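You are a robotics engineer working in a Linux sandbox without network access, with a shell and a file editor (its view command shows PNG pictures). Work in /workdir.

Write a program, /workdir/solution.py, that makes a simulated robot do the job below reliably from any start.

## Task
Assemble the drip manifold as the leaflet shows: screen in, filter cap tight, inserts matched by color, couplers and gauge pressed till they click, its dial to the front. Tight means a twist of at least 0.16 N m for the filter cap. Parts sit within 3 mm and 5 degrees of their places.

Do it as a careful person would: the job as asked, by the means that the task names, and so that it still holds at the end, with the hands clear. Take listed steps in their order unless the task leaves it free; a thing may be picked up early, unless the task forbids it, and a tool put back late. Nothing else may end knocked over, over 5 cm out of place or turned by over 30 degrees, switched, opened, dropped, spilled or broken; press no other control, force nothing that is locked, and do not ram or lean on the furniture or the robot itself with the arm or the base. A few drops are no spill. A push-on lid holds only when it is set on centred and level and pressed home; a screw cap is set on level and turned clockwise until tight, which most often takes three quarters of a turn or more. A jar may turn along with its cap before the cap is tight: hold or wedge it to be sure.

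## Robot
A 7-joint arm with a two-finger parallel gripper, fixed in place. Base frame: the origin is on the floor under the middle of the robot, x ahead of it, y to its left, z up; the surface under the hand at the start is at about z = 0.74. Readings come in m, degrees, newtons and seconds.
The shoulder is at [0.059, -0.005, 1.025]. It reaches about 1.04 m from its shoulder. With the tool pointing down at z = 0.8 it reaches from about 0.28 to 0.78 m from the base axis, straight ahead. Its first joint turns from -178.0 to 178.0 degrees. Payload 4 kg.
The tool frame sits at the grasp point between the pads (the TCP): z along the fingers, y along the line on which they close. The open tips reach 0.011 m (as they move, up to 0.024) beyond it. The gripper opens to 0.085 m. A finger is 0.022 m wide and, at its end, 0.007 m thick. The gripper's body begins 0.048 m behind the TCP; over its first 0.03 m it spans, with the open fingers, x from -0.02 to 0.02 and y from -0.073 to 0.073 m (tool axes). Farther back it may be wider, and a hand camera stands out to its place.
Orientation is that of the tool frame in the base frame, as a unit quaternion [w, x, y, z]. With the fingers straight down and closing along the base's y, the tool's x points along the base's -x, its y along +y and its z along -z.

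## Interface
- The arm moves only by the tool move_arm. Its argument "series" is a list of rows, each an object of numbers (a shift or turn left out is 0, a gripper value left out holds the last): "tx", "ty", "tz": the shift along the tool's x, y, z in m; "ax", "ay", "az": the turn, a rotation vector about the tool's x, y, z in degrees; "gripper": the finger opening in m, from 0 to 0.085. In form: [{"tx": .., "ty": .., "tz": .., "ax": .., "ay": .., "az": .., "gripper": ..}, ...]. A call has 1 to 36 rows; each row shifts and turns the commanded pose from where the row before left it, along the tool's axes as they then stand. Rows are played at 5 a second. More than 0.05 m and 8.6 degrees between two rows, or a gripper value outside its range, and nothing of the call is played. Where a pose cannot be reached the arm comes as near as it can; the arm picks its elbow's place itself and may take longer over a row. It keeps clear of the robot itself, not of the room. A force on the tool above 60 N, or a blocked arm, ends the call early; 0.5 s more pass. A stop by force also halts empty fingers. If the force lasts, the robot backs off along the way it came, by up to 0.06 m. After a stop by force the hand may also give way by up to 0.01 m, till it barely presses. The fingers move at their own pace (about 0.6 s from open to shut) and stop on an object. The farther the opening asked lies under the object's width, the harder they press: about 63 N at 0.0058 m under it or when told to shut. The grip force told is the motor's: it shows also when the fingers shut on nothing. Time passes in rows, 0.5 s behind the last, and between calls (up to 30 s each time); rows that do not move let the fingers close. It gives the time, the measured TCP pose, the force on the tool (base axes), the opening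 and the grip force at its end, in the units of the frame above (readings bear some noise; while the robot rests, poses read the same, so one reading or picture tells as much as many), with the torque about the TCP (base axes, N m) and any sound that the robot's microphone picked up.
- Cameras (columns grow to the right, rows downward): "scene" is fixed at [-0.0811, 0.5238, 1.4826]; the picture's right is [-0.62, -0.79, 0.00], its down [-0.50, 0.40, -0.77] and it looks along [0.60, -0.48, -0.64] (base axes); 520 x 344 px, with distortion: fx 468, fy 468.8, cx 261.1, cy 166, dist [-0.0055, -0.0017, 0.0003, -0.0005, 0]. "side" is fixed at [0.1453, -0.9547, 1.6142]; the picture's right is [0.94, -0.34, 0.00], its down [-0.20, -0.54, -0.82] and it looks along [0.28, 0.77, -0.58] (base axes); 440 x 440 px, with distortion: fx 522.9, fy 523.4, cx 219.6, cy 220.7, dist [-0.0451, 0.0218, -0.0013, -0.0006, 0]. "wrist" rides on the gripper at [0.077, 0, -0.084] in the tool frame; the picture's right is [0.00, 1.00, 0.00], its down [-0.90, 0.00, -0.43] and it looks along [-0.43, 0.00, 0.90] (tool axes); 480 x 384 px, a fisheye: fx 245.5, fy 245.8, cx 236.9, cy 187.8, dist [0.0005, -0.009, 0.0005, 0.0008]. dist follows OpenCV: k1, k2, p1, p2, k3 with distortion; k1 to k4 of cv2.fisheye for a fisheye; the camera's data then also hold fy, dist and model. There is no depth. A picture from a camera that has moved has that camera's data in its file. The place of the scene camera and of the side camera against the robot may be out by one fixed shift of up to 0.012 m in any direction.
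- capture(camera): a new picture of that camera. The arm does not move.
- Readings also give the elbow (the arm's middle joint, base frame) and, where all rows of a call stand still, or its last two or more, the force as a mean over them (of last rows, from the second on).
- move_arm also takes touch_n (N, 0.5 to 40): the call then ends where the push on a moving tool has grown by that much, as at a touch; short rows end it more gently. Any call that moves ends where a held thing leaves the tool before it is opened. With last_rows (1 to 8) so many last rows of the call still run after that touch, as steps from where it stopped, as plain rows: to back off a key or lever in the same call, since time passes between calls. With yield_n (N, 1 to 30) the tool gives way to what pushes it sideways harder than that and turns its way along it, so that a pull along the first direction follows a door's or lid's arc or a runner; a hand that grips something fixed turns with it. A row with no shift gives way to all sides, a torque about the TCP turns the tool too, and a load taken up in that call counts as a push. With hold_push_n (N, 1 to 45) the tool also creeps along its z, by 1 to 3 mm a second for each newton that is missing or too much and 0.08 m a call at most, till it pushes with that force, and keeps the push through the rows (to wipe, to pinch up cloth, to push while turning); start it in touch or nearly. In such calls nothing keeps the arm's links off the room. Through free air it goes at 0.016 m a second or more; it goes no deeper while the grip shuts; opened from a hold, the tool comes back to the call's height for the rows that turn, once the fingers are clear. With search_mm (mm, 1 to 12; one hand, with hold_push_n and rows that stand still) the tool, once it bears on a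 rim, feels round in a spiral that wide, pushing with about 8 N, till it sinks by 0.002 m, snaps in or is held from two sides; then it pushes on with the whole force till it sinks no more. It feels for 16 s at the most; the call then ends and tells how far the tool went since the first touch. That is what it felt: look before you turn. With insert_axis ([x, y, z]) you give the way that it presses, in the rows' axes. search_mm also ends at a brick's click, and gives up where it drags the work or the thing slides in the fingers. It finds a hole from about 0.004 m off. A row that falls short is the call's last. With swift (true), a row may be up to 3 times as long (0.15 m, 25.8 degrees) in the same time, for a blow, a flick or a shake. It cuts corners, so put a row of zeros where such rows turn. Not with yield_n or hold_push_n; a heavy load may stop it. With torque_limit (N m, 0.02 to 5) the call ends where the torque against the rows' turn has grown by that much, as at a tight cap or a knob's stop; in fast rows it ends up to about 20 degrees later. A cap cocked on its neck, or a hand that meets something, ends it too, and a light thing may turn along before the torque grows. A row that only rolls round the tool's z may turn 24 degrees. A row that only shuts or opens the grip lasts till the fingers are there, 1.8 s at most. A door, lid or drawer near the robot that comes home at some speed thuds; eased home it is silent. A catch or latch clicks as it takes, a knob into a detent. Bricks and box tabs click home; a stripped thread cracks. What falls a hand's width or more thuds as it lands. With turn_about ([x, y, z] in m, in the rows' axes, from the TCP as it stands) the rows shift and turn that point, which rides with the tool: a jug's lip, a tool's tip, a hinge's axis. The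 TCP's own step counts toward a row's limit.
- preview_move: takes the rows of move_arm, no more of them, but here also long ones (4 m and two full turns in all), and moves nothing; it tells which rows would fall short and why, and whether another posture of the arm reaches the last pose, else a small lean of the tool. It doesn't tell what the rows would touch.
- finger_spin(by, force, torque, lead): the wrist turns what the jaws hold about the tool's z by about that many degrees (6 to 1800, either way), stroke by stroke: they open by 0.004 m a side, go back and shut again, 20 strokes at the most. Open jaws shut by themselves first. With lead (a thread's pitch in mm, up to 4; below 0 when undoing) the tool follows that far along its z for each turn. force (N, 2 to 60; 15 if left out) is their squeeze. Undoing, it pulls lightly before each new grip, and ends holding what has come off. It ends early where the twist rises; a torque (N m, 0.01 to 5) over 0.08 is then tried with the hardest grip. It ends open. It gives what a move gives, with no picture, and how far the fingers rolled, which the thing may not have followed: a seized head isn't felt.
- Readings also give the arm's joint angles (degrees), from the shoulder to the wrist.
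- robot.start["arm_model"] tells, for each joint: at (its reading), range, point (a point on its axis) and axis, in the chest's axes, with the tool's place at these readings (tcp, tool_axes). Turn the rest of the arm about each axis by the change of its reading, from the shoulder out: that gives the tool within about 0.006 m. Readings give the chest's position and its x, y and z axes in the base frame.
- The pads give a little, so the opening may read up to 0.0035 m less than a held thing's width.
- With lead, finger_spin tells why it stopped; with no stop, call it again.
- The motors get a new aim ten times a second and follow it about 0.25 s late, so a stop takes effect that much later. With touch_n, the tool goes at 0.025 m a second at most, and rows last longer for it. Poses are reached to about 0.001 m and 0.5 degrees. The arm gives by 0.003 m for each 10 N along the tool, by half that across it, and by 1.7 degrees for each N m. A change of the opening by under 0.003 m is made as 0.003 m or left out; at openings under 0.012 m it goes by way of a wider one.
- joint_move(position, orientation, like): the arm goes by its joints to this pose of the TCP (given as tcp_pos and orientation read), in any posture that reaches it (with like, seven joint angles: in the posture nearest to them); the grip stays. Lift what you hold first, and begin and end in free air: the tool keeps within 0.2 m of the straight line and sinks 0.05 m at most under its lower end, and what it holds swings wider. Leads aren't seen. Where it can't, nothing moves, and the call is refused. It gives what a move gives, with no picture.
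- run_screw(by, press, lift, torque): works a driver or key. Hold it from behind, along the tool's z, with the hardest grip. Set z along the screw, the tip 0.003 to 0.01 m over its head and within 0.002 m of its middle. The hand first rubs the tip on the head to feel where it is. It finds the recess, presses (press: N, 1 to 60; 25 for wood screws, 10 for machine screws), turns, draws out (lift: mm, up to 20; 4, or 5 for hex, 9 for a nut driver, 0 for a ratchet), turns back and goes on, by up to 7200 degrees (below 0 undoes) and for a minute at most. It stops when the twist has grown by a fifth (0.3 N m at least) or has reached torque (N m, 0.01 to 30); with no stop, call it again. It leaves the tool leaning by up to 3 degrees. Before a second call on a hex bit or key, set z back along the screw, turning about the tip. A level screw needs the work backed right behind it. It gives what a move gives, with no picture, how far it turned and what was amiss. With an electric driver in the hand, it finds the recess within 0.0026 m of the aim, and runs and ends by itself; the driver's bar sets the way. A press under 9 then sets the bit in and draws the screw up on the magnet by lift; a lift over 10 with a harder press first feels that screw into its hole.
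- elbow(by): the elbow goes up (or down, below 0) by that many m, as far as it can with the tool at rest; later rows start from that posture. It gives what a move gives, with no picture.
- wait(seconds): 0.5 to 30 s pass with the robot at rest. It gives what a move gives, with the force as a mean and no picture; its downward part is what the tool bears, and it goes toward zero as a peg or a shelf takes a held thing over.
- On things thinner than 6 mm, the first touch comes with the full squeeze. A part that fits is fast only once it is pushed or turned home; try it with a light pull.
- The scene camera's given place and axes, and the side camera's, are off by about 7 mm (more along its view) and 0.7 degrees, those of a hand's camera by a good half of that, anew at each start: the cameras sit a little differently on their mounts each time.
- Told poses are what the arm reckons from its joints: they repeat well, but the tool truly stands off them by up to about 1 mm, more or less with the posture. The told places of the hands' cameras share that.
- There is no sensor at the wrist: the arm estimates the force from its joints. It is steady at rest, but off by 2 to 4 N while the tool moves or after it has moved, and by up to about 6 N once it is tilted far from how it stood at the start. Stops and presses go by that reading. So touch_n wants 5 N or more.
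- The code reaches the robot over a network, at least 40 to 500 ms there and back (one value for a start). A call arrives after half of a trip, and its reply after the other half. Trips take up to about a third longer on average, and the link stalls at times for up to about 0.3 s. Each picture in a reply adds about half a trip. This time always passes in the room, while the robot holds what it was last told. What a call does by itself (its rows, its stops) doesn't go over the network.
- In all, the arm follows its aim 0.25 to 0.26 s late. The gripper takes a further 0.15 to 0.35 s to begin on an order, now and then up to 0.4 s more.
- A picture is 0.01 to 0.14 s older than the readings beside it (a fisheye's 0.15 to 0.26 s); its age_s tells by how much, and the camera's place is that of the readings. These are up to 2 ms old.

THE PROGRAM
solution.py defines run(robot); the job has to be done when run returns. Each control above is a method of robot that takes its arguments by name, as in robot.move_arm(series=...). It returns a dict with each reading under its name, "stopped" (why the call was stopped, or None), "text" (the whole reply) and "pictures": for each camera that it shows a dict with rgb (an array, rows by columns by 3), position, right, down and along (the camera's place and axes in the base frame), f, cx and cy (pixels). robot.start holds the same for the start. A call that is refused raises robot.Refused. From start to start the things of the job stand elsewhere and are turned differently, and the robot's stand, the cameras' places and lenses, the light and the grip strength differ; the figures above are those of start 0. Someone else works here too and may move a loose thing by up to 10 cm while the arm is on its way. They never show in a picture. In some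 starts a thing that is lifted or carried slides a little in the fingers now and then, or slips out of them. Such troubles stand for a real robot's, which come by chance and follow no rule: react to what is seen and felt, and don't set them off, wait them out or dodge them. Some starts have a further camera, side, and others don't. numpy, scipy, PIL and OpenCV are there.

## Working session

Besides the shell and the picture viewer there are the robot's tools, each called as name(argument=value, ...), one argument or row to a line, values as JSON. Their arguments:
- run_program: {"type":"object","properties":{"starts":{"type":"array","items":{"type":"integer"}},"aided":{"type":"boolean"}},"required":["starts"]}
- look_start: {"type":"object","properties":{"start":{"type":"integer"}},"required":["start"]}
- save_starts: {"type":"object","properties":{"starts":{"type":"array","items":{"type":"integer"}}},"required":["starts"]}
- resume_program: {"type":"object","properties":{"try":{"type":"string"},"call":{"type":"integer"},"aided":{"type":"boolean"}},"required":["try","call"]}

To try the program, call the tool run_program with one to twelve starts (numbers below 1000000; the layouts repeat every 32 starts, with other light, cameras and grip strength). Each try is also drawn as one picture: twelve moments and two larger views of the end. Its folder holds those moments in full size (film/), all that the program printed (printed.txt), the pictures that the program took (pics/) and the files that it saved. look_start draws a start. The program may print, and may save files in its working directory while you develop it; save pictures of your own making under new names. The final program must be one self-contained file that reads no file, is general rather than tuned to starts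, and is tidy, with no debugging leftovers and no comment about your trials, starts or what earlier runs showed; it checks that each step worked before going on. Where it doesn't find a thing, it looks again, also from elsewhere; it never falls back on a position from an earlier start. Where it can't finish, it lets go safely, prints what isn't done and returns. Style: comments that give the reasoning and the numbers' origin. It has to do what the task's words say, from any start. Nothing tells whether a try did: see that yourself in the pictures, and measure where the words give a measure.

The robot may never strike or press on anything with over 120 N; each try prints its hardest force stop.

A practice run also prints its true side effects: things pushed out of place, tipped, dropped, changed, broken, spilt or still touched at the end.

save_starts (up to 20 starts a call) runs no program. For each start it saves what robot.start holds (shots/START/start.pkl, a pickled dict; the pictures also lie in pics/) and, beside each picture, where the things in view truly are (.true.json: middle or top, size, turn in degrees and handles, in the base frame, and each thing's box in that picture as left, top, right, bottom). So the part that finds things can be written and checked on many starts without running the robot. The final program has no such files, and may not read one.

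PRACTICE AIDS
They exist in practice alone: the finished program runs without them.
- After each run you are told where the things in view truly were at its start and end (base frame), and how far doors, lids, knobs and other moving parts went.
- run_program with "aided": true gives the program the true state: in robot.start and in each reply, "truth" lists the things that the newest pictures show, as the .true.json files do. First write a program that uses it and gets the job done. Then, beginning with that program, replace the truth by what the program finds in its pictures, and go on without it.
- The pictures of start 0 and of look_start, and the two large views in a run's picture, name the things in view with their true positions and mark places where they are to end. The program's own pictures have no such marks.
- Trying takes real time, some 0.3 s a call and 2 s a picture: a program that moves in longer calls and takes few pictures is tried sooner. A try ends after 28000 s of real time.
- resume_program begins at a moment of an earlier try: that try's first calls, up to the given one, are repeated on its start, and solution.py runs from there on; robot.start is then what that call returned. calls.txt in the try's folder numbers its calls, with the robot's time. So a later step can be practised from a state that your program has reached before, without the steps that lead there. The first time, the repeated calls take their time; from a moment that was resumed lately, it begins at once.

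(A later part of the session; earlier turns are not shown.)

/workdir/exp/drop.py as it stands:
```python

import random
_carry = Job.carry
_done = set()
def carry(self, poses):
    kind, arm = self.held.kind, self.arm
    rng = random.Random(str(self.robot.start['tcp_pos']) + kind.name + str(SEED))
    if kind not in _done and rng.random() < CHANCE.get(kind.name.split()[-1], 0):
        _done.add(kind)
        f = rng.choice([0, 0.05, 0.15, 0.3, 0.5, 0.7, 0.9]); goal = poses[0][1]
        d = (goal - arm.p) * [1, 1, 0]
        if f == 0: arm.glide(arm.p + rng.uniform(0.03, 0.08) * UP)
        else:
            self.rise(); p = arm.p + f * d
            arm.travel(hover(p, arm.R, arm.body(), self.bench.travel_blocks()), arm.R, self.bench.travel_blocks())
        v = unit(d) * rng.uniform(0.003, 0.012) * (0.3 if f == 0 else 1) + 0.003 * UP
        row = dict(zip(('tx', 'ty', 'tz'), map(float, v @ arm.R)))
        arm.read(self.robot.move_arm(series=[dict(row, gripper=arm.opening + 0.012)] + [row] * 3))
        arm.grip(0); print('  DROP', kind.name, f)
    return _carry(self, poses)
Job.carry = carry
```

View /workdir/view/a.png

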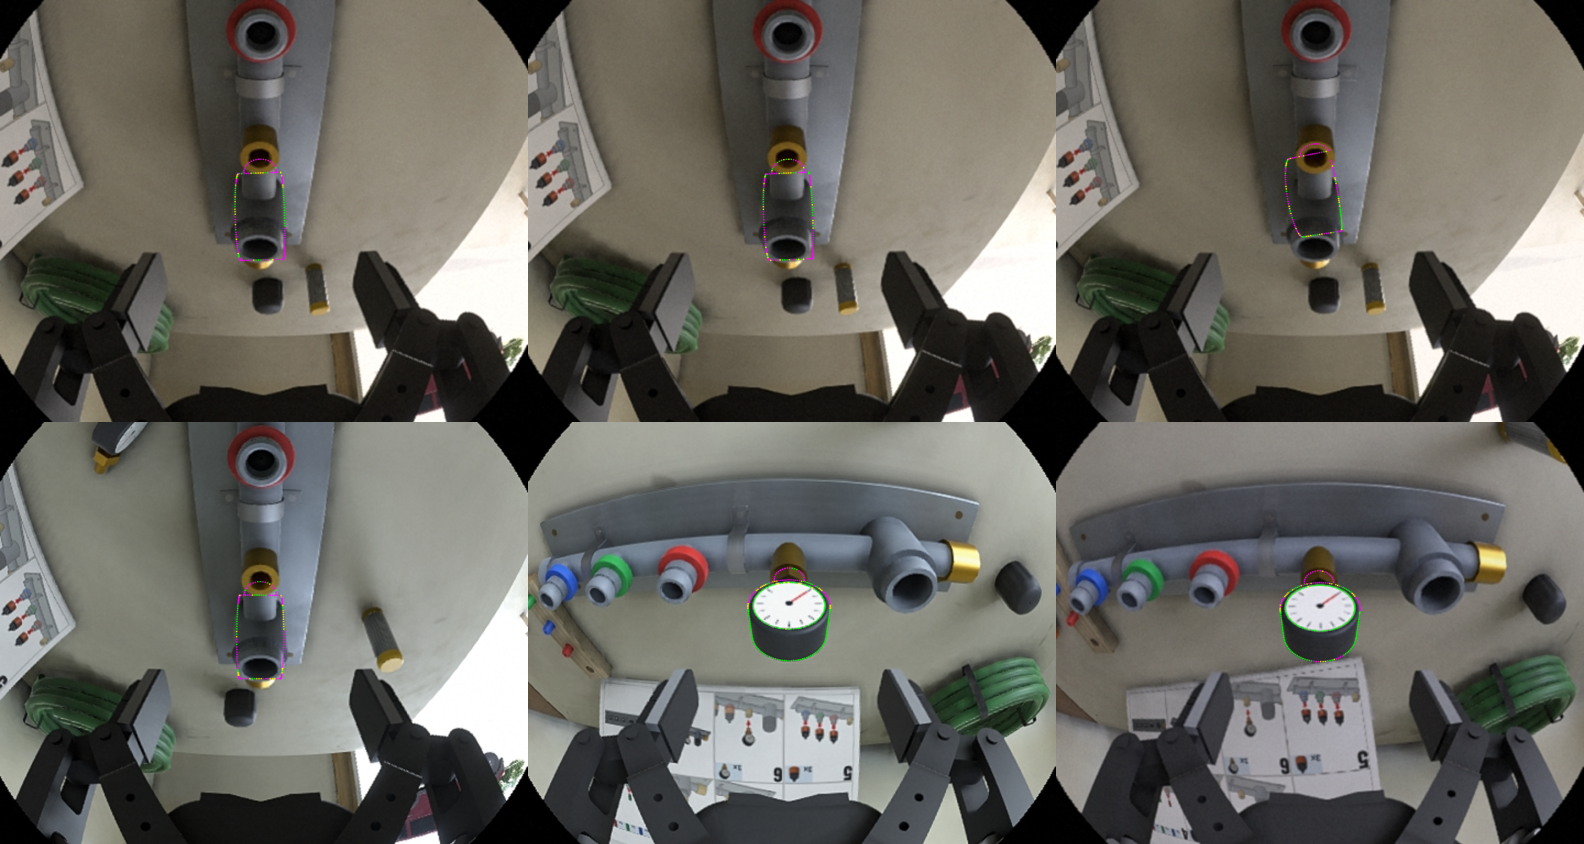

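```bash
cd /workdir; ls; cat build.sh; wc -l src/*; tail -5 /tmp/d0.txt; ps aux | grep python | head
```

```text
ba.py
build.sh
dev.py
exp
geo_man.py
geo_parts.py
mont.py
pics
rect.py
refit.py
replay.py
rerun.py
runs
shots
show.py
solution.py
src
start0
stats.py
t.py
t_dry.py
t_lost.py
t_plan.py
t_rough.py
t_stress.py
t_survey.py
tools_truth.py
view
#!/bin/bash
# ./build.sh final | dev | drop SEED "{chances}" | NAME
cd /workdir
case "$1" in
  final) cat src/*.py > solution.py;;
  dev) cat src/*.py exp/log.py exp/trace.py > solution.py;;
  drop) (cat src/*.py exp/log.py exp/trace.py exp/drop.py; echo "SEED = $2; CHANCE = $3") > solution.py;;
  drop2) (cat src/*.py exp/log.py exp/trace.py exp/drop2.py; echo "SEED = $2; DROPS = $3") > solution.py;;
  *) cat src/*.py exp/$1.py exp/log.py exp/trace.py > solution.py;;
esac
python3 -c "import solution"
  104 src/a_arm.py
  127 src/b_cam.py
  201 src/c_fit.py
  196 src/d_things.py
  184 src/e_see.py
  158 src/f_move.py
  185 src/g_plan.py
  403 src/h_job.py
 1558 total
81 ok [ 0.63 -0.17] -115 31s []
82 ok [0.63 0.26] -90 27s []
83 ok [0.35 0.55] -45 30s []
84 ok [0.65 0.05] -90 23s []
85 ok [0.62 0.22] -90 23s []
agent     5089  0.0  0.0   4320  2680 ?        S    07:30   0:00 grep python
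```

```bash
cd /workdir; cat src/a_arm.py src/b_cam.py src/c_fit.py
```

```text
import copy
import functools
import itertools
import math

import cv2
import numpy as np
from scipy.spatial.transform import Rotation

X, Y, UP = np.eye(3)
WRIST_TO_TCP = 0.31  # from the sixth joint's axis, by the arm's model
MOST_STRETCH = 0.988  # leaves 9 mm, as that model is good to 6 mm


def turn(axis, degrees):
    return cv2.Rodrigues(np.asarray(axis, float) * math.radians(degrees))[0]


def rotvec(R):
    return Rotation.from_matrix(R).as_rotvec()


def unit(v):
    return np.asarray(v, float) / np.linalg.norm(v)


def heading(degrees):
    return np.array([math.cos(math.radians(degrees)), math.sin(math.radians(degrees)), 0.0])


def bearing(v):
    return math.degrees(math.atan2(v[1], v[0]))


def wrap(degrees):
    return (degrees + 180.0) % 360.0 - 180.0


def hand(side, lean=0.0):
    """Tool axes with the jaws closing level and the camera on the bearing `side`.

    With a positive lean the wrist swings over to that bearing, so the camera comes down."""
    x = heading(side)
    return np.column_stack([x, np.cross(-UP, x), -UP]) @ turn(Y, -lean)


class Kinematics:
    """The arm as robot.start["arm_model"] describes it."""

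    def __init__(self, start):
        model = start["arm_model"]
        chest, axes = np.array(start["chest position"]), np.array(start["chest axes"]).T
        self.at = np.array(model["at"])
        self.range = np.array(model["range"])
        self.points = chest + np.array(model["point"]) @ axes.T
        self.axes = np.array([unit(axes @ a) for a in model["axis"]])
        self.tcp = chest + axes @ model["tcp"]
        self.tool = axes @ np.array(model["tool_axes"]).T
        self.shoulder = np.array([*self.points[0, :2], self.points[1, 2]])
        self.reach = sum(np.linalg.norm(self.points[j + 2] - self.points[j]) for j in (1, 3))

    def forward(self, q):
        """Tool position and axes, and each joint's point and axis."""
        R, t, points, axes = np.eye(3), np.zeros(3), [], []
        for point, axis, angle in zip(self.points, self.axes, q - self.at):
            points.append(R @ point + t)
            axes.append(R @ axis)
            step = turn(axis, angle)
            R, t = R @ step, t + R @ (point - step @ point)
        return R @ self.tcp + t, R @ self.tool, np.array(points), np.array(axes)

    def stretch(self, p, R):
        """The wrist's distance as a share of the arm's length; inf within 0.2 m of the first axis, where the stand is."""
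        wrist = p - WRIST_TO_TCP * R[:, 2] - self.shoulder
        return np.linalg.norm(wrist) / self.reach if np.linalg.norm(wrist[:2]) > 0.2 else np.inf

    def solve(self, p, R, swivel):
        """Joint angles for a pose with the third joint (the elbow's swivel) at a given angle, or None."""
        wrist = p - WRIST_TO_TCP * R[:, 2] - self.shoulder
        q = np.array([bearing(wrist) + 0.6 * swivel, 35, swivel, 85, 0, 60, wrap(bearing(R[:, 0]) - bearing(wrist))])
        free = [0, 1, 3, 4, 5, 6]
        for _ in range(30):
            here, tool, points, axes = self.forward(q)
            error = np.r_[p - here, 0.3 * rotvec(R @ tool.T)]
            if np.linalg.norm(error) < 2e-4:
                return wrap(q)
            J = np.vstack([np.cross(axes, here - points).T, 0.3 * axes.T])[:, free]
            step = np.degrees(np.linalg.solve(J.T @ J + 1e-4 * np.eye(6), J.T @ error))
            q[free] += step * min(1.0, 25.0 / np.abs(step).max())
        return None

    def posture(self, p, R):
        """Joint angles with room to spare, elbow up if possible, or None.

        Swivelling the elbow helps the last joint when the camera faces the robot. A wrist that is
        nearly straight (sixth joint under 15 degrees) can't follow straight lines."""
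        for swivel in (0.0, 40.0, -40.0) if self.stretch(p, R) < MOST_STRETCH else ():
            q = self.solve(p, R, swivel)
            if q is None:
                return None
            room = np.minimum(q - self.range[:, 0], self.range[:, 1] - q)
            if room.min() > 5 and room[6] > 10 and q[5] > 15 and abs(q[4]) < 110:
                return q
        return None


# The hand camera's told place in the tool frame (columns: right, down, along).
MOUNT_AT = np.array([0.0769, 0.0, -0.0844])
MOUNT_AXES = np.column_stack([[0.0, 1.0, 0.0], unit([-0.9026, 0.0, -0.4304]), unit([-0.4304, 0.0, 0.9026])])

# What a pixel can look like. The coloured looks have a range of hue (degrees, in log colour against the table)
# and a least strength, which is low for green because the hose is dull.
PLAIN, DARK, LIGHT, RED, ORANGE, YELLOW, GREEN, BLUE = range(8)
HUES = {RED: (-30, 42, 0.5), ORANGE: (42, 69, 0.5), YELLOW: (69, 105, 0.5), GREEN: (145, 205, 0.3), BLUE: (220, 285, 0.5)}


class View:
    """One picture and its camera. `mount` (shift, rotation vector) corrects a hand camera's told place."""

    def __init__(self, picture, mount=None):
        self.rgb = picture["rgb"].astype(np.float32)
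        self.opponent = self.rgb @ OPPONENT.T
        self.free = np.zeros(self.rgb.shape[:2], bool)
        self.free[3:-3, 3:-3] = True
        self.f = np.array([picture["f"], picture.get("fy", picture["f"])])
        self.centre = np.array([picture["cx"], picture["cy"]])
        self.dist = np.array(picture.get("dist", np.zeros(5)), float)
        self.fisheye = picture.get("model") == "fisheye"
        if self.fisheye:  # its image circle ends 62 degrees off the axis
            rows, columns = np.indices(self.free.shape)
            self.free &= np.hypot(columns - self.centre[0], rows - self.centre[1]) < 1.06 * self.f[0]
        told = np.column_stack([picture["right"], picture["down"], picture["along"]])
        self.axes = Rotation.from_matrix(told).as_matrix()
        self.eye = np.array(picture["position"], float)
        self.tool = self.axes @ MOUNT_AXES.T
        self.tcp = self.eye - self.tool @ MOUNT_AT
        if mount is not None:
            self.remount(mount)
        self.looks = self.classify()

    def remount(self, mount):
        self.eye = self.tcp + self.tool @ (MOUNT_AT + mount[:3])
        self.axes = self.tool @ cv2.Rodrigues(np.array(mount[3:], float))[0] @ MOUNT_AXES

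    def project(self, points):
        c = (np.asarray(points, float) - self.eye) @ self.axes
        k = self.dist
        if self.fisheye:
            across = np.maximum(np.hypot(c[..., 0], c[..., 1]), 1e-9)
            t = np.arctan2(across, c[..., 2])
            s = np.minimum(t * t, 2.5)
            xy = c[..., :2] * (t * (1 + s * (k[0] + s * (k[1] + s * (k[2] + s * k[3])))) / across)[..., None]
        else:
            depth = np.maximum(c[..., 2], 1e-3)
            x, y = c[..., 0] / depth, c[..., 1] / depth
            s = np.minimum(x * x + y * y, 1.5)
            gain = 1 + s * (k[0] + s * (k[1] + s * k[4]))
            xy = np.stack([x * gain + 2 * k[2] * x * y + k[3] * (s + 2 * x * x),
                           y * gain + 2 * k[3] * x * y + k[2] * (s + 2 * y * y)], -1)
        return xy * self.f + self.centre

    def rays(self, pixels):
        xy = (np.asarray(pixels, float) - self.centre) / self.f
        seen = np.maximum(np.linalg.norm(xy, axis=-1), 1e-9)
        k, t = self.dist, seen
        for _ in range(6):
            s = t * t
            higher = k[2] + s * k[3] if self.fisheye else k[4]
            t = seen / (1 + s * (k[0] + s * (k[1] + s * higher)))
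        t = t if self.fisheye else np.arctan(t)
        c = np.concatenate([xy * (np.sin(t) / seen)[..., None], np.cos(t)[..., None]], -1)
        return c @ self.axes.T

    def on_level(self, pixels, z):
        """Where the rays through these pixels meet the level plane at height z."""
        d = self.rays(pixels)
        return self.eye + d * ((z - self.eye[2]) / np.minimum(d[..., 2], -1e-3))[..., None]

    def shows(self, pixels):
        """Which of these pixels lie in the picture and are not covered by the hand."""
        return self.at(self.free, pixels)

    def faces(self, point):
        """Whether it shows this point from above; at under 30 degrees, too much else gets in the way."""
        return bool(self.shows(self.project(point))) and unit(point - self.eye)[2] < -0.5

    def classify(self):
        """Each pixel's look, judged against the table so that exposure and colour cast drop out."""
        smooth = cv2.GaussianBlur(self.rgb, (0, 0), 0.7)
        rows, columns = smooth.shape[:2]
        grid = np.stack(np.meshgrid(np.arange(0, columns, 4), np.arange(0, rows, 4)), -1)
        colours = smooth[::4, ::4][self.rays(grid)[..., 2] < -0.45]
        # The table fills most of a downward view, and is brighter than the hand and the parts.
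        brightness = colours.sum(1)
        low, high = np.percentile(brightness, [50, 85])
        table = np.median(colours[(brightness >= low) & (brightness <= high)], 0)
        r, g, b = np.moveaxis(np.log((smooth + 8) / (table + 8)), -1, 0)
        self.shade, self.warmth = (r + g + b) / 3, (r + g) / 2 - b
        self.table_level = float(table.mean())
        looks = np.full((rows, columns), PLAIN)
        looks[self.shade < -0.55] = DARK
        looks[(self.shade > -0.1) & (self.warmth < -0.06)] = LIGHT
        hue, strength = np.degrees(np.arctan2(self.warmth, r - g)), np.hypot(self.warmth, r - g)
        for look, (first, last, least) in HUES.items():
            looks[(strength > least) & ((hue - first) % 360 < last - first)] = look
        return looks

    def cover(self, hulls, margin=2):
        """Marks the pixels behind these convex sets of points as hidden."""
        hidden = np.zeros(self.free.shape, np.uint8)
        for points in hulls:
            cv2.fillConvexPoly(hidden, cv2.convexHull(np.round(self.project(points)).astype(np.int32)), 1)
        self.free = self.free & (cv2.dilate(hidden, np.ones((2 * margin + 1,) * 2, np.uint8)) == 0)

    def at(self, image, pixels):
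        u, v = np.moveaxis(np.round(pixels).astype(int), -1, 0)
        return image[np.clip(v, 0, image.shape[0] - 1), np.clip(u, 0, image.shape[1] - 1)]

    def blobs(self, look):
        """Centre and area (px) of each patch with this look."""
        masks, found = [((self.looks == look) & self.free).astype(np.uint8)], []
        if look == DARK:
            # Shadows keep the table's warm colour and black plastic doesn't. It runs into the grey plate at
            # some levels of darkness and falls apart at others, so several are tried.
            masks = [cv2.morphologyEx(masks[0] & (self.warmth < -0.04) & (self.shade < level), cv2.MORPH_OPEN, np.ones((4, 4)))
                     for level in (-0.6, -0.85, -1.1)]
        for mask in masks:
            _, _, stats, centres = cv2.connectedComponentsWithStats(mask)
            found += [(centre, area) for centre, area in zip(centres[1:], stats[1:, cv2.CC_STAT_AREA])
                      if area >= 6 and all(np.linalg.norm(centre - other) > 2 for other, _ in found)]
        return found


# Each surface's typical colour (RGB, with the table at "ground") and the looks that it may have.
UNCOLOURED = (PLAIN, DARK, LIGHT)
PAINTS = dict(
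    ground=((140, 130, 112), UNCOLOURED), wood=((120, 95, 65), UNCOLOURED), plate=((92, 90, 88), UNCOLOURED),
    grey=((115, 112, 115), UNCOLOURED), mesh=((125, 120, 120), UNCOLOURED), screw=((88, 68, 40), UNCOLOURED),
    white=((205, 195, 190), (LIGHT, PLAIN)), black=((45, 43, 43), (DARK,)), hole=((35, 33, 33), (DARK,)),
    bore=((12, 12, 12), (DARK,)), yellow=((190, 147, 27), (YELLOW,)), yellow_foot=((190, 147, 27), (YELLOW,)),
    orange=((150, 68, 25), (ORANGE,)),
    brass=((135, 90, 18), (YELLOW,)), brass_hole=((60, 35, 5), (YELLOW, DARK)),
    red=((160, 42, 38), (RED,)), green=((35, 125, 50), (GREEN,)), blue=((45, 75, 165), (BLUE,)))
PAINT = {name: i for i, name in enumerate(PAINTS)}
PAINT_LOOKS = np.array([[look in looks for look in range(8)] for _, looks in PAINTS.values()])
# Brightness counts less, as shading changes it too; then red against green, and yellow against blue.
OPPONENT = np.array([[0.25, 0.25, 0.25], [0.71, -0.71, 0.0], [0.41, 0.41, -0.82]], np.float32)
PAINT_COLOURS = np.array([rgb for rgb, _ in PAINTS.values()], np.float32) @ OPPONENT.T


def frame_along(axis):
    """Axes whose z is `axis`; x is level where that decides anything."""
    z = unit(axis)
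    x = unit(np.cross(UP, z)) if abs(z[2]) < 0.99 else unit(np.cross(Y, z))
    return np.column_stack([x, np.cross(z, x), z])


class Block:
    """An obstacle: a box (three half sizes) or a cylinder about its own z (radius and half length)."""

    def __init__(self, R, centre, half):
        self.R, self.centre, self.half = R, np.asarray(centre, float), np.asarray(half, float)

    def distance(self, points):
        """From each point to its surface; below 0 inside."""
        x, y, z = np.abs(self.R.T @ (points - self.centre).T)
        beyond = [a - b for a, b in zip((x, y, z) if len(self.half) == 3 else (np.sqrt(x * x + y * y), z), self.half)]
        return np.sqrt(sum(np.maximum(a, 0) ** 2 for a in beyond)) + np.minimum(functools.reduce(np.maximum, beyond), 0)


class Solid:
    """A turned shape. Its profile lists (radius, height, paint of the stretch that starts there) in mm."""

    def __init__(self, profile, at=(0, 0, 0), axis=UP):
        self.r = np.array([p[0] for p in profile]) / 1000
        self.h = np.array([p[1] for p in profile]) / 1000
        self.paint = np.array([PAINT[p[2]] for p in profile[:-1]])
        self.at, self.axes = np.array(at) / 1000, frame_along(axis)

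    def block(self, R, p):
        """The cylinder that encloses it, for a thing with the pose R, p."""
        middle = self.at + self.axes[:, 2] * (self.h.max() + self.h.min()) / 2
        return Block(R @ self.axes, p + R @ middle, [self.r.max(), np.ptp(self.h) / 2])

    def cast(self, eye, rays):
        """Distance to the first surface along each ray (inf for a miss), and that surface's paint."""
        o, d = (eye - self.at) @ self.axes, (rays @ self.axes)[:, None, :]
        r, h, dr, dh = self.r[:-1], self.h[:-1], np.diff(self.r), np.diff(self.h)
        flat = np.abs(dh) < 1e-6
        with np.errstate(all="ignore"):
            slope = dr / np.where(flat, 1.0, dh)
            base, grow = r + slope * (o[2] - h), slope * d[..., 2]
            a = d[..., 0] ** 2 + d[..., 1] ** 2 - grow ** 2
            b = o[0] * d[..., 0] + o[1] * d[..., 1] - base * grow
            root = np.sqrt(b * b - a * (o[0] ** 2 + o[1] ** 2 - base ** 2))
            t = np.where(flat, (h - o[2]) / d[..., 2], np.stack([(-b - root) / a, (-b + root) / a]))
            radius = np.hypot(o[0] + t * d[..., 0], o[1] + t * d[..., 1])
            share = np.where(flat, (radius - r) / dr, (o[2] + t * d[..., 2] - h) / dh)
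            t = np.where((share >= 0) & (share <= 1) & (t > 0), t, np.inf).min(0)
        return t.min(1), self.paint[t.argmin(1)]

    def lines(self, eye, spacing):
        """Points and tangents on all rims and on the lines where the sides turn away from the eye."""
        o = (eye - self.at) @ self.axes
        points, tangents = [], []
        for r, h in zip(self.r, self.h):
            a = np.linspace(0, 2 * math.pi, int(2 * math.pi * r / spacing), endpoint=False)
            points.append(np.column_stack([r * np.cos(a), r * np.sin(a), np.full_like(a, h)]))
            tangents.append(np.column_stack([-np.sin(a), np.cos(a), 0 * a]))
        for r, h, dr, dh in zip(self.r, self.h, np.diff(self.r), np.diff(self.h)):
            cosine = (r + dr / dh * (o[2] - h)) / math.hypot(o[0], o[1]) if abs(dh) > 1e-6 else 2.0
            count = int(math.hypot(dr, dh) / spacing)
            for sign in (-1, 1) if abs(cosine) < 1 and count else ():
                a = math.atan2(o[1], o[0]) + sign * math.acos(cosine)
                out, share = np.array([math.cos(a), math.sin(a), 0.0]), (np.arange(count)[:, None] + 0.5) / count
                points.append((r + dr * share) * out + (h + dh * share) * UP)
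                tangents.append(np.tile(unit(dr * out + dh * UP), (count, 1)))
        return np.vstack(points) @ self.axes.T + self.at, np.vstack(tangents) @ self.axes.T


class Shape:
    """A thing made of turned shapes, seen against a `ground` paint."""

    def __init__(self, solids, ground="ground"):
        self.solids, self.ground = solids, PAINT[ground]
        self.skin = np.vstack([s.lines(s.at + s.axes[:, 0], 0.005)[0] for s in solids])

    def cast(self, eye, rays):
        depth, paint = np.full(len(rays), np.inf), np.full(len(rays), self.ground)
        for solid in self.solids:
            t, p = solid.cast(eye, rays)
            depth, paint = np.minimum(t, depth), np.where(t < depth, p, paint)
        return depth, paint

    def paints(self, view, R, p, pixels):
        return self.cast((view.eye - p) @ R, view.rays(pixels) @ R)[1]

    def render(self, view, R, p):
        """The pixels that it covers (of a grid of about 28 by 28), their paints and the area of one grid cell."""
        corners = view.project(self.skin @ R.T + p)
        low, high = corners.min(0), corners.max(0)
        step = max(0.7, math.sqrt(np.prod(high - low)) / 28)
        pixels = np.stack(np.meshgrid(*(np.arange(a + step / 2, b, step) for a, b in zip(low, high))), -1).reshape(-1, 2)
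        paints = self.paints(view, R, p, pixels)
        return pixels[paints != self.ground], paints[paints != self.ground], step * step

    def match(self, view, R, p):
        """How well the picture's colours bear it out (0 to 1); 0 if less than half of it is in view."""
        pixels, paints, _ = self.render(view, R, p)
        shown = view.shows(pixels)
        if shown.sum() <= 0.5 * len(shown):
            return 0.0
        pixels, paints = pixels[shown], paints[shown]
        right = PAINT_LOOKS[paints, view.at(view.looks, pixels)]
        # Every paint has to be right, a small one nearly as much as a large one.
        kinds, counts = np.unique(paints, return_counts=True)
        shares = [0.1 + 0.9 * right[paints == kind].mean() for kind in kinds]
        return float(np.exp(np.average(np.log(shares), weights=np.sqrt(counts))))

    def outline(self, view, R, p):
        """The visible borders between paints: points (own frame), pixels, normals and the step in colour."""
        eye = (view.eye - p) @ R
        parts = [s.lines(eye, 2.0 * np.linalg.norm(eye - s.at) / view.f[0]) for s in self.solids]
        points, tangents = np.vstack([a for a, _ in parts]), np.vstack([b for _, b in parts])
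        pixels = view.project(points @ R.T + p)
        along = view.project((points + 1e-4 * tangents) @ R.T + p) - pixels
        normals = along[:, ::-1] * [1, -1] / np.maximum(np.linalg.norm(along, axis=1), 1e-9)[:, None]
        distance = np.linalg.norm(points - eye, axis=1)
        keep = view.shows(pixels) & (self.cast(eye, (points - eye) / distance[:, None])[0] > distance - 5e-4)
        points, pixels, normals = points[keep], pixels[keep], normals[keep]
        # A border counts where the paints differ right at it and each lasts for 1.5 px, the width of the blur.
        far_in, near_in, near_out, far_out = (self.paints(view, R, p, pixels + k * normals) for k in (-1.5, -0.15, 0.15, 1.5))
        step = PAINT_COLOURS[far_out] - PAINT_COLOURS[far_in]
        keep = (far_in == near_in) & (far_out == near_out) & (np.linalg.norm(step, axis=1) > 15)
        return points[keep], pixels[keep], normals[keep], step[keep]


def sample(image, pixels):
    pixels = np.asarray(pixels, np.float32)
    flat = pixels.reshape(-1, 1, 2) if pixels.ndim == 2 else pixels
    out = cv2.remap(image, flat[..., 0], flat[..., 1], cv2.INTER_CUBIC, borderMode=cv2.BORDER_REPLICATE)
    return out.reshape(pixels.shape[:-1] + image.shape[2:])


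def find_edges(view, pixels, normals, step, reach):
    """Offset of the expected colour step along each normal (px), and its contrast as a share of the typical one."""
    if not len(pixels):
        return np.zeros(0), np.zeros(0)
    offsets = np.arange(-reach - 1.5, reach + 1.51, 0.5)
    size = np.linalg.norm(step, axis=1)
    colours = sample(view.opponent, pixels[:, None] + offsets[:, None] * normals[:, None])
    profile = np.einsum("nkc,nc->nk", colours, step / size[:, None] ** 2)
    # In the hand's shadow all steps are smaller: scale by the brighter side, against the typical table.
    profile *= np.clip(PAINT_COLOURS[0, 0] / np.maximum(colours[..., 0].max(1), 1.0), 0.7, 2.5)[:, None]
    rise, offsets = profile[:, 4:] - profile[:, :-4], offsets[2:-2]
    best = 1 + np.argmax(rise[:, 1:-1] * np.exp(-0.5 * (offsets[1:-1] / reach) ** 2), axis=1)
    before, peak, after = (rise[np.arange(len(rise)), best + k] for k in (-1, 0, 1))
    bend = np.minimum(before - 2 * peak + after, -1e-6)
    between = 0.5 * (before - after) / bend
    return offsets[best] + 0.5 * np.clip(between, -1, 1), np.where(np.abs(between) <= 1, np.maximum(peak, 0), 0)


def fit_edges(sights, x, spread, reaches=(8, 5, 3, 2, 2)):
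    """Least squares of outlines against the pictures' edges, starting at x and held to it within `spread`.

    sights(x) lists (shape, view, axes, position). Returns x and the share of the outlines that lies on an edge."""
    start, x, spread = np.array(x, float), np.array(x, float), np.array(spread, float)
    agree = 0.0
    for reach in reaches:
        found = []
        for shape, view, R, p in sights(x):
            points, pixels, normals, step = shape.outline(view, R, p)
            offset, contrast = find_edges(view, pixels, normals, step, reach)
            found.append((points, normals, pixels + offset[:, None] * normals, contrast))
        contrast = np.concatenate([f[3] for f in found])
        if len(contrast) < 8:
            return x, 0.0

        def misses(y):
            return np.concatenate([((view.project(points @ R.T + p) - edge) * normals).sum(1)
                                   for (_, view, R, p), (points, normals, edge, _) in zip(sights(y), found)])

        miss = misses(x)
        J = np.column_stack([(misses(x + 0.01 * d) - miss) / 0.01 for d in np.diag(spread)])
        move, left = np.zeros(len(x)), miss
        for tolerance in (reach, reach / 2, reach / 4, reach / 4):
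            weight = np.minimum(contrast / 0.4, 1) ** 2 / (1 + (left / tolerance) ** 2) ** 2
            move = -np.linalg.solve(J.T @ (J * weight[:, None]) + np.eye(len(x)), J.T @ (weight * miss) + (x - start) / spread)
            left = miss + J @ move
        x = x + move * spread
        agree = float(np.mean((np.abs(left) < 1.0) & (contrast > 0.12)))
    return x, agree
```

```bash
cd /workdir; cat src/d_things.py src/e_see.py
```

```text
UPRIGHT, LYING = np.eye(3), turn(X, -90)


def cylinder(radius, low, high, paint):
    return [(0, low, paint), (radius, low, paint), (radius, high, paint), (0, high, paint)]


def above(height, profile):
    """The stretch of a profile that stands out of a hole which is this deep."""
    kept = [point for point in profile if point[1] > height]
    radius, _, paint = profile[-len(kept) - 1]
    return Solid([(radius, height, paint)] + kept)


class Rest:
    """A way to lie: the part's axes, the height of its middle (mm), what shows of it, and whether its turn matters."""

    def __init__(self, R, height, shape, turns=False):
        self.R, self.height, self.shape, self.turns = R, height / 1000, shape, turns
        self.lies = abs(R[2, 2]) < 0.5


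class Kind:
    """A sort of part. Its frame has the origin at the foot and z toward the top. Sizes come in mm.

    proud: what shows of it in its port. keys: the paints that it is spotted by. width: across the grip.
    holds: where on the axis the pads may bear, the best first. mouth, seat, home: the foot's height over the table
    where it meets its port, where it rests in it loosely, and where it ends. reversible: both ends are alike."""

    def __init__(self, name, solids, proud, keys, length, width, holds, mouth, seat, home, reversible=False):
        self.name, self.shape, self.keys, self.reversible = name, Shape(solids), keys, reversible
        self.length, self.width, self.holds = length / 1000, width / 1000, np.array(holds) / 1000
        self.mouth, self.seat, self.home = mouth / 1000, seat / 1000, home / 1000
        self.standing, self.lying = Rest(UPRIGHT, length / 2, self.shape), Rest(LYING, width / 2, self.shape, turns=True)
        self.in_port = Rest(UPRIGHT, seat + length / 2, Shape(proud or solids, "plate"))
        self.in_holder, self.rests = None, [self.standing, self.lying]
        self.stages = [self.standing, self.lying]  # how it may be laid down for a new grip


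# The profiles were measured in close-ups from several sides, the depths by touch.
SCREEN_PROFILE = [
    (0, 0, "yellow_foot"), (11, 0, "yellow_foot"), (12.9, 2.4, "yellow_foot"), (12.9, 8.5, "yellow_foot"), (12.2, 8.5, "mesh"),
    (12.2, 61.5, "yellow"), (12.9, 61.5, "yellow"), (12.9, 67.6, "yellow"), (11, 70, "yellow"), (0, 70, "")]
SCREEN = Kind("filter screen", [Solid(SCREEN_PROFILE)], [above(46, SCREEN_PROFILE)], ["yellow"],
              length=70, width=26, holds=[62], mouth=78, seat=32, home=32, reversible=True)
CAP = Kind("filter cap", [Solid([
    (0, 36, "bore"), (20.3, 36, "bore"), (20.3, 0, "black"), (24, 0, "black"), (23.9, 30.3, "black"), (22.1, 37.5, "black"),
    (20.8, 40.7, "black"), (14, 44, "black"), (0, 44, "")])],
    None, ["black"], length=44, width=48, holds=[20], mouth=78, seat=72.8, home=64)
CAP.rests.append(Rest(turn(X, 180), 22, CAP.shape))
COUPLER = Kind("hose coupler", [Solid([
    (0, 18, "orange"), (12.5, 18, "orange"), (12.5, 0, "orange"), (16.9, 0, "orange"), (16.9, 24.5, "black"),
    (15.3, 24.5, "black"), (15.3, 37.1, "black"), (12.4, 40.8, "black"), (3.8, 41.8, "black"), (3.8, 46.6, "black"),
    (4.7, 48.9, "black"), (3.5, 56.1, "black"), (0, 56.1, "")])],
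    None, ["orange"], length=56, width=33.5, holds=[16], mouth=92, seat=59.5, home=58)

# The gauge's dial faces its own -y, so that it sits on the manifold with the manifold's axes.
GAUGE_TOP = [
    Solid([(0, -10, "black"), (20.8, -10, "black"), (20.8, 10, "black"), (18.1, 10.1, "white"), (0, 10.1, "")], (0, 0, 50.2), -Y),
    Solid([(6, 16, "brass"), (9.4, 16, "brass"), (9.4, 23, "brass"), (5, 23, "black"), (5, 30, "")])]
GAUGE = Kind("pressure gauge", GAUGE_TOP + [Solid(cylinder(6.3, 0, 16, "brass"))], GAUGE_TOP, ["white", "black"],
             length=71, width=42, holds=[50], mouth=68, seat=53, home=52)
# The holder is 22 mm high; the gauge stands 6 mm over the table in it and the inserts 5 mm.
GAUGE.in_holder, GAUGE.in_port.turns = Rest(UPRIGHT, 6 + 35.5, Shape(GAUGE_TOP, "wood"), turns=True), True
# Out of it, the gauge lies on its back, on its face, or on its rim with the stem sloping down by 16 degrees.
GAUGE.rests = [GAUGE.in_holder] + [Rest(turn(X, slope) @ LYING @ turn(UP, roll), height, GAUGE.shape, turns=True)
                                   for roll, slope, height in ((0, 0, 10), (180, 0, 10), (90, 16, 16.5), (-90, 16, 16.5))]
GAUGE.stages = GAUGE.rests[1:3]


def insert(c):
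    profile = [(0, 0, "hole"), (1.75, 0, c), (5.5, 0, c), (6.9, 2, c), (6.9, 29.8, c), (5.5, 32, c), (1.75, 32, "hole"), (0, 32, "")]
    kind = Kind(c + " insert", [Solid(profile)], [above(17.5, profile)], [c],
                length=32, width=14, holds=[26, 16], mouth=78, seat=60, home=60, reversible=True)
    kind.in_holder = Rest(UPRIGHT, 5 + 16, Shape([above(17, profile)], "wood"))
    kind.rests.insert(0, kind.in_holder)
    return kind


INSERTS = {colour: insert(colour) for colour in ("red", "green", "blue")}

# The manifold's frame: origin on the table under the plate's middle, x from the filter to the outlets, -y to the front.
INLET_X, FILTER_X, GAUGE_X, OUTLETS_X, COLLAR_HEIGHT = -0.187, -0.125, -0.045, (0.03, 0.095, 0.16), 0.055


def manifold_solids(colours):
    solids = [
        Solid([(24, 10, "grey"), (24, 64, "grey"), (20, 64, "grey"), (20, 78, "grey"), (14.5, 78, "hole"),
               (14.5, 32, "hole"), (0, 32, "")], 1000 * FILTER_X * X),
        Solid([(11.8, 38, "brass"), (11.8, 68, "brass"), (7, 68, "brass_hole"), (7, 48, "brass_hole"), (0, 48, "")],
              1000 * GAUGE_X * X),
        Solid([(12.5, -175, "grey"), (12.5, -140, "")], (0, 0, 32.5), X),
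        Solid([(12.5, -110, "grey"), (12.5, 195, "")], (0, 0, 32.5), X),
        Solid(cylinder(17, -199.7, -174, "brass"), (0, 0, 32.5), X)]
    for x, c in zip(OUTLETS_X, colours):
        solids.append(Solid(cylinder(17.9, 49, 58, c), 1000 * x * X))
        solids.append(Solid([(12, 58, "grey"), (12, 75.8, "grey"), (10.5, 77.3, "grey"), (7.2, 77.3, "hole"), (7.2, 60, "hole"),
                             (0, 60, "")], 1000 * x * X))
    return solids + [Solid([(3.5, 10.6, "screw"), (0, 10.6, "")], (x, y, 0)) for x in (-189.6, 189.6) for y in (-35, 35)]


def prism(outline, half_x, spacing=0.007):
    """Points throughout a four-cornered (y, z) outline in mm that is drawn out along x."""
    a, b, c, d = np.array(outline) / 1000
    x = np.array(half_x if np.ndim(half_x) else (-half_x, half_x)) / 1000
    counts = [2 + int(size / spacing) for size in (np.linalg.norm(b - a), np.linalg.norm(d - a), x[1] - x[0])]
    s, t, u = np.meshgrid(*(np.linspace(0, 1, n) for n in counts))
    surface = (s % 1 == 0) | (t % 1 == 0) | (u % 1 == 0)
    s, t, u = (w[surface][:, None] for w in (s, t, u))
    return np.hstack([x[0] + u * (x[1] - x[0]), (1 - t) * (a + s * (b - a)) + t * (d + s * (c - d))])


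def fingertip(opening):
    """How far the tips reach past the TCP: the fingers swing on 57.5 mm links (11 mm open, 24 mm shut)."""
    return math.sqrt(0.0575 ** 2 - (opening / 2 - 0.0057) ** 2) - 0.033


def fingers(opening):
    """Convex point sets (tool frame) for each finger's pad, knuckle and two links, and for the palm."""
    y, z = 500 * opening, 1000 * fingertip(opening)
    one = [prism([(y, z), (y + 7, z), (y + 13, z - 38), (y, z - 38)], 11, 0.005),
           prism([(y + 2, z - 37), (y + 31, z - 43), (y + 31, z - 57), (y + 2, z - 52)], 13.5),
           prism([(y + 1, z - 41), (y + 14, z - 41), (20, -81), (6, -75)], 19.5),
           prism([(y + 19, z - 45), (y + 32, z - 47), (69, -92), (55, -90)], 19.5)]
    return one + [points * [1, -1, 1] for points in one] + [prism([(-40, -64), (40, -64), (40, -90), (-40, -90)], 30, 0.01)]


# Behind the fingers, as the fixed cameras show it: the gripper's base and wrist, the hand camera,
# the housing above that camera, and a small box opposite.
HAND_BODY = np.vstack([
    prism([(-38, -88), (38, -88), (42, -330), (-42, -330)], 42, 0.016),
    prism([(-15, -74), (15, -74), (15, -112), (-15, -112)], (62, 104), 0.01),
    prism([(-48, -130), (48, -130), (48, -175), (-48, -175)], (40, 88), 0.014),
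    prism([(-22, -84), (22, -84), (22, -132), (-22, -132)], (-63, -40), 0.01)])


class Part:
    """A loose part as it rests: the place of its middle, its turn about the vertical and, if it leans on something, its slope."""

    def __init__(self, kind, rest, middle, yaw=0.0, slope=0.0, score=0.0):
        self.kind, self.rest, self.middle, self.yaw, self.slope = kind, rest, np.array(middle, float), yaw, slope
        self.R = turn(UP, yaw) @ turn(X, slope) @ rest.R
        self.p = self.middle - self.R[:, 2] * kind.length / 2
        self.score = score

    def moved(self, dx, dy, dz=0.0, yaw=0.0, slope=0.0):
        return Part(self.kind, self.rest, self.middle + [dx, dy, dz], self.yaw + yaw, self.slope + slope, self.score)

    def readings(self):
        """Itself and, if it lies and either end may serve as its foot, the same part the other way round."""
        return [self, self.moved(0, 0, 0, 180, -2 * self.slope)] if self.kind.reversible and self.rest.lies else [self]

    def sight(self, view):
        return self.rest.shape, view, self.R, self.p

    def match(self, view):
        return self.rest.shape.match(view, self.R, self.p)

    def skin(self):
        return self.kind.shape.skin @ self.R.T + self.p

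    def blocks(self):
        return [solid.block(self.R, self.p) for solid in self.kind.shape.solids]

    def fits_between(self, blocks):
        """Blocks are wider than what they enclose, so it may reach 8 mm into one."""
        return all(block.distance(self.middle) > 0.003 and block.distance(self.skin()).min() > -0.008 for block in blocks)


class Manifold:
    """The manifold's pose, the order of its collars' colours and the parts that are on it."""

    def __init__(self, p, yaw, colours):
        self.p, self.yaw, self.colours = np.array(p, float), yaw, colours
        self.R = turn(UP, yaw)
        self.shape = Shape(manifold_solids(colours), "plate")

    def at(self, p, yaw):
        other = copy.copy(self)
        other.p, other.yaw, other.R = np.array(p, float), yaw, turn(UP, yaw)
        return other

    def point(self, x, y, z):
        return self.p + self.R @ [x, y, z]

    def add(self, kind, x):
        for solid in kind.shape.solids:
            placed = copy.copy(solid)
            placed.at = solid.at + [x, 0, kind.home]
            self.shape.solids.append(placed)

    def blocks(self):
        plate = Block(self.R, self.point(0, 0, 0.005), [0.21, 0.05, 0.006])
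        return [plate] + [solid.block(self.R, self.p) for solid in self.shape.solids if solid.r.max() > 0.005]


def rough_manifold(view, table):
    """The manifold to about 2 cm from one picture: three collars in an evenly spaced row, brass at one end."""
    def places(look, height):
        found = [(view.on_level(centre, table + height), area) for centre, area in view.blobs(look)]
        # From 40 mm2, as half of a collar is hidden by its outlet, to a little over a whole collar.
        return [p for p, area in found if 4e-5 < area * (np.linalg.norm(p - view.eye) / view.f[0]) ** 2 < 1.6e-3]

    collars = {colour: places(PAINTS[colour][1][0], COLLAR_HEIGHT) for colour in INSERTS}
    brass, pitch = places(YELLOW, COLLAR_HEIGHT), OUTLETS_X[1] - OUTLETS_X[0]
    best, least = None, 0.04
    for colours in itertools.permutations(collars):
        for first, middle, last in itertools.product(*(collars[c] for c in colours)):
            along = unit(last - first + 1e-9)
            miss = np.linalg.norm(middle - along * pitch - first) + np.linalg.norm(middle + along * pitch - last)
            for x in (GAUGE_X, INLET_X):
                expected = middle + along * (x - OUTLETS_X[1])
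                miss += min([np.linalg.norm(p - expected) for p in brass] + [0.09]) / 4
            if miss < least:
                origin = (first + middle + last) / 3 - along * OUTLETS_X[1] - COLLAR_HEIGHT * UP
                best, least = (origin, bearing(along), colours), miss
    return best and Manifold(*best)


def calibrate(manifold, views, mount, reaches, doubt=1.0):
    """Fits the manifold's pose and the hand camera's mount together. Returns both and the edges' agreement."""
    def sights(x):
        for view in views:
            view.remount(x[4:])
        return [(manifold.shape, view, turn(UP, x[3]), x[:3]) for view in views]

    # The mount is told to within about 4 mm and 0.4 degrees; `doubt` is the share of that which is still open.
    spread = [0.01, 0.01, 0.005, 2.0] + [0.004 * doubt] * 3 + [0.007 * doubt] * 3
    x, agree = fit_edges(sights, np.r_[manifold.p, manifold.yaw, mount], spread, reaches)
    sights(x)
    return manifold.at(x[:3], x[3]), x[4:], agree


def port_shift(manifold, x, view):
    """How far this picture shows a port off its known place, as the told pose errs by a millimetre with the posture.

    None if the manifold isn't there."""
    pivot = manifold.point(x, 0, 0.07)

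    def sights(y):
        R = cv2.Rodrigues(y[3:])[0]
        return [(manifold.shape, view, R @ manifold.R, pivot + y[:3] + R @ (manifold.p - pivot))]

    y, agree = fit_edges(sights, np.zeros(6), [0.001] * 3 + [0.002] * 3, (4, 3, 2, 2))
    return y[:3] if agree > 0.35 else None


def refine(part, views, reaches, across=0.004, up=0.0005, slope=1e-3):
    """The part's place fitted to these pictures; its score joins the match of colours and of edges."""
    spread = [across, across, up, 10.0 if part.rest.turns else 1e-3, slope]
    x, agree = fit_edges(lambda x: [part.moved(*x).sight(view) for view in views], np.zeros(5), spread, reaches)
    part = part.moved(*x)
    part.score = agree * np.mean([part.match(view) for view in views])
    return part


def spot(kind, view, table, plausible):
    """Guesses for parts of this kind: each patch of a key colour, tried in every way that it can lie."""
    found = []
    for key, centre, area in [(PAINT[key], *blob) for key in kind.keys for blob in view.blobs(PAINTS[key][1][0])]:
        ground = view.on_level(centre, table + kind.width / 2)
        # The patch covers between a tenth of the part's cross-section and a little more than its side.
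        size = area * (np.linalg.norm(ground - view.eye) / view.f[0]) ** 2
        if not (plausible(ground) and 0.1 * kind.width ** 2 < size < 1.6 * kind.width * kind.length):
            continue
        for rest in kind.rests:
            guesses = []
            for yaw in range(0, 360, 20) if rest.turns else [0]:
                level = table + rest.height
                part = Part(kind, rest, view.on_level(centre, level), yaw)
                pixels, paints, cell = rest.shape.render(view, part.R, part.p)
                pixels = pixels[paints == key]
                if 0.4 * area < len(pixels) * cell < 2.5 * area:
                    part = part.moved(*(part.middle - view.on_level(pixels.mean(0), level)))
                    guesses.append((part.match(view), part))
            match, part = max(guesses, key=lambda guess: guess[0], default=(0, None))
            if match > 0.55:
                found.append(refine(part, [view], (4, 2, 2)))
    return [part for part in found if part.score > 0.3]


def triangulate(guess, source, views):
    """A guess from one picture, fitted to two. A dropped part may lie on the plate or the holder, or lean on either."""
    def two_best(part):
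        return sorted(((part.match(view), i) for i, view in enumerate(views)), reverse=True)[:2]

    pixel = source.project(guess.middle)
    levels = [guess.moved(*(source.on_level(pixel, guess.middle[2] + rise) - guess.middle))
              for rise in ([0] if guess.rest is guess.kind.in_holder else (0, 0.005, 0.01, 0.016, 0.022))]
    pair = [views[i] for _, i in two_best(guess)]
    flat = refine(guess, pair, (3, 2, 2))
    raised = max(levels, key=lambda part: sum(match for match, _ in two_best(part)))
    if flat.score > 0.6 or len(levels) == 1:
        return flat
    pair = [views[i] for _, i in two_best(raised)]
    raised = refine(raised, pair, (5, 4, 3, 2, 2), up=0.004, slope=10.0 if guess.rest.lies else 1e-3)
    # Lying flat on the table is by far the likeliest, and nothing sinks into the table.
    return raised if raised.score > flat.score + 0.1 and raised.middle[2] > guess.middle[2] else flat


def reconsider(part, views, table):
    """The best of all turns and ways to lie on this spot. Highlights on black plastic can mislead the first guess."""
    pair = sorted(views, key=part.match)[-2:]
    rivals = [Part(part.kind, rest, [*part.middle[:2], table + rest.height], yaw)
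              for rest in part.kind.rests for yaw in range(0, 360, 30 if rest.turns else 360)]
    best = max((refine(rival, pair, (5, 3, 2, 2)) for rival in rivals if rival.match(pair[1]) > 0.4),
               key=lambda rival: rival.score, default=part)
    return best if best.score > part.score + 0.1 else part


def detect(kinds, views, table, plausible, taken):
    """The best supported parts, at most one for each entry of `kinds`, outside the `taken` blocks."""
    guesses = [(part, view) for kind in dict.fromkeys(kinds) for view in views for part in spot(kind, view, table, plausible)]
    tried, ranked = [], []
    for guess, source in sorted(guesses, key=lambda entry: -entry[0].score):
        if any(guess.rest is other.rest and np.abs(guess.p - other.p).max() < 0.006 and abs(wrap(guess.yaw - other.yaw)) < 30
               for other in tried):
            continue
        tried.append(guess)
        # Two pictures have to agree, which a print on the leaflet or a wrong way of lying can't bring about.
        showing = [view for view in views if view.faces(guess.middle)]
        if len(showing) >= 2:
            part = triangulate(guess, source, showing)
            # Rivals for one spot are ranked by all pictures. The usual way to stand wins a near tie,
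            # as a cap looks much the same either way up.
            rank = part.score / 2 + np.mean([part.match(view) for view in showing]) + 0.06 * (part.rest is part.kind.rests[0])
            ranked.append((rank, part, showing))
    wanted, taken, found = list(kinds), list(taken), []
    for _, part, showing in sorted(ranked, key=lambda entry: -entry[0]):
        if part.kind in wanted and part.score > 0.25 and part.fits_between(taken):
            part = part if part.score > 0.6 else reconsider(part, showing, table)
            if part.score > 0.35 and part.fits_between(taken):
                wanted.remove(part.kind)
                taken += part.blocks()
                found.append(part)
    return found


def find_leaflet(views, manifold):
    """The leaflet as blocks: an A3 sheet that leans back by 27 degrees, sought behind the manifold."""
    width, height, lean = 0.42, 0.297, turn(X, -27)
    rim = np.array([(s * width / 2, 0, t * height, s, 0, 0) for s in (-1, 1) for t in np.linspace(0.05, 0.95, 10)]
                   + [(s * width / 2, 0, t * height, 0, 0, 2 * t - 1) for t in (0, 1) for s in np.linspace(-0.9, 0.9, 12)])
    inside, outside = ((rim[:, :3] + k * rim[:, 3:]) @ lean.T for k in (-0.008, 0.012))
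    papers = [cv2.GaussianBlur(np.clip(0.5 * view.shade - 3 * view.warmth, 0, 0.5), (0, 0), 1.5) for view in views]

    def contrast(poses):
        total = np.zeros(len(poses))
        R = np.array([manifold.R @ turn(UP, yaw) for yaw in poses[:, 2]])
        foot = manifold.p + poses[:, :2] @ manifold.R[:, :2].T
        for view, paper in zip(views, papers):
            a, b = (view.project(np.einsum("nij,kj->nki", R, points) + foot[:, None]) for points in (inside, outside))
            total += ((view.at(paper, a) - view.at(paper, b)) * (view.shows(a) & view.shows(b))).sum(1)
        best = np.argmax(total)
        return poses[best], R[best], foot[best]

    def grid(centre, halves, steps):
        return np.array(list(itertools.product(*(np.arange(c - h, c + h + s / 2, s) for c, h, s in zip(centre, halves, steps)))))

    rough = contrast(grid((0.05, 0.22, 0), (0.25, 0.15, 30), (0.0125, 0.0125, 3)))[0]
    _, R, foot = contrast(grid(rough, (0.015, 0.015, 3), (0.003, 0.003, 1)))
    # 10 mm are added all round for the error of this search; the prop behind the sheet is 0.19 m deep.
    sheet = Block(R @ lean, foot + R @ lean @ [0, 0, height / 2], [width / 2 + 0.01, 0.012, height / 2 + 0.01])
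    return [sheet, Block(R, foot + R @ [0, 0.13, 0.06], [width / 2 + 0.01, 0.07, 0.06])]


def find_hose(views, manifold):
    """The coil of hose as a block (0.33 m across, 0.085 m high): the ring that most pictures show as green."""
    steps = np.arange(-0.8, 0.8, 0.01)
    cells = np.stack([*np.meshgrid(steps, steps), np.full((len(steps),) * 2, 0.05)], -1) + manifold.p
    green = np.zeros(cells.shape[:2], np.float32)
    for view in views:
        pixels = view.project(cells)
        green += view.shows(pixels) & (view.at(view.looks, pixels) == GREEN)
    ring = np.abs(np.hypot(*np.mgrid[-17:18, -17:18]) - 14) < 2.5
    votes = cv2.filter2D(green, -1, (ring / ring.sum()).astype(np.float32), borderType=cv2.BORDER_CONSTANT)
    best = np.unravel_index(np.argmax(votes), votes.shape)
    return [Block(np.eye(3), cells[best] - 0.007 * UP, [0.175, 0.045])] if votes[best] > 0.3 else []
```

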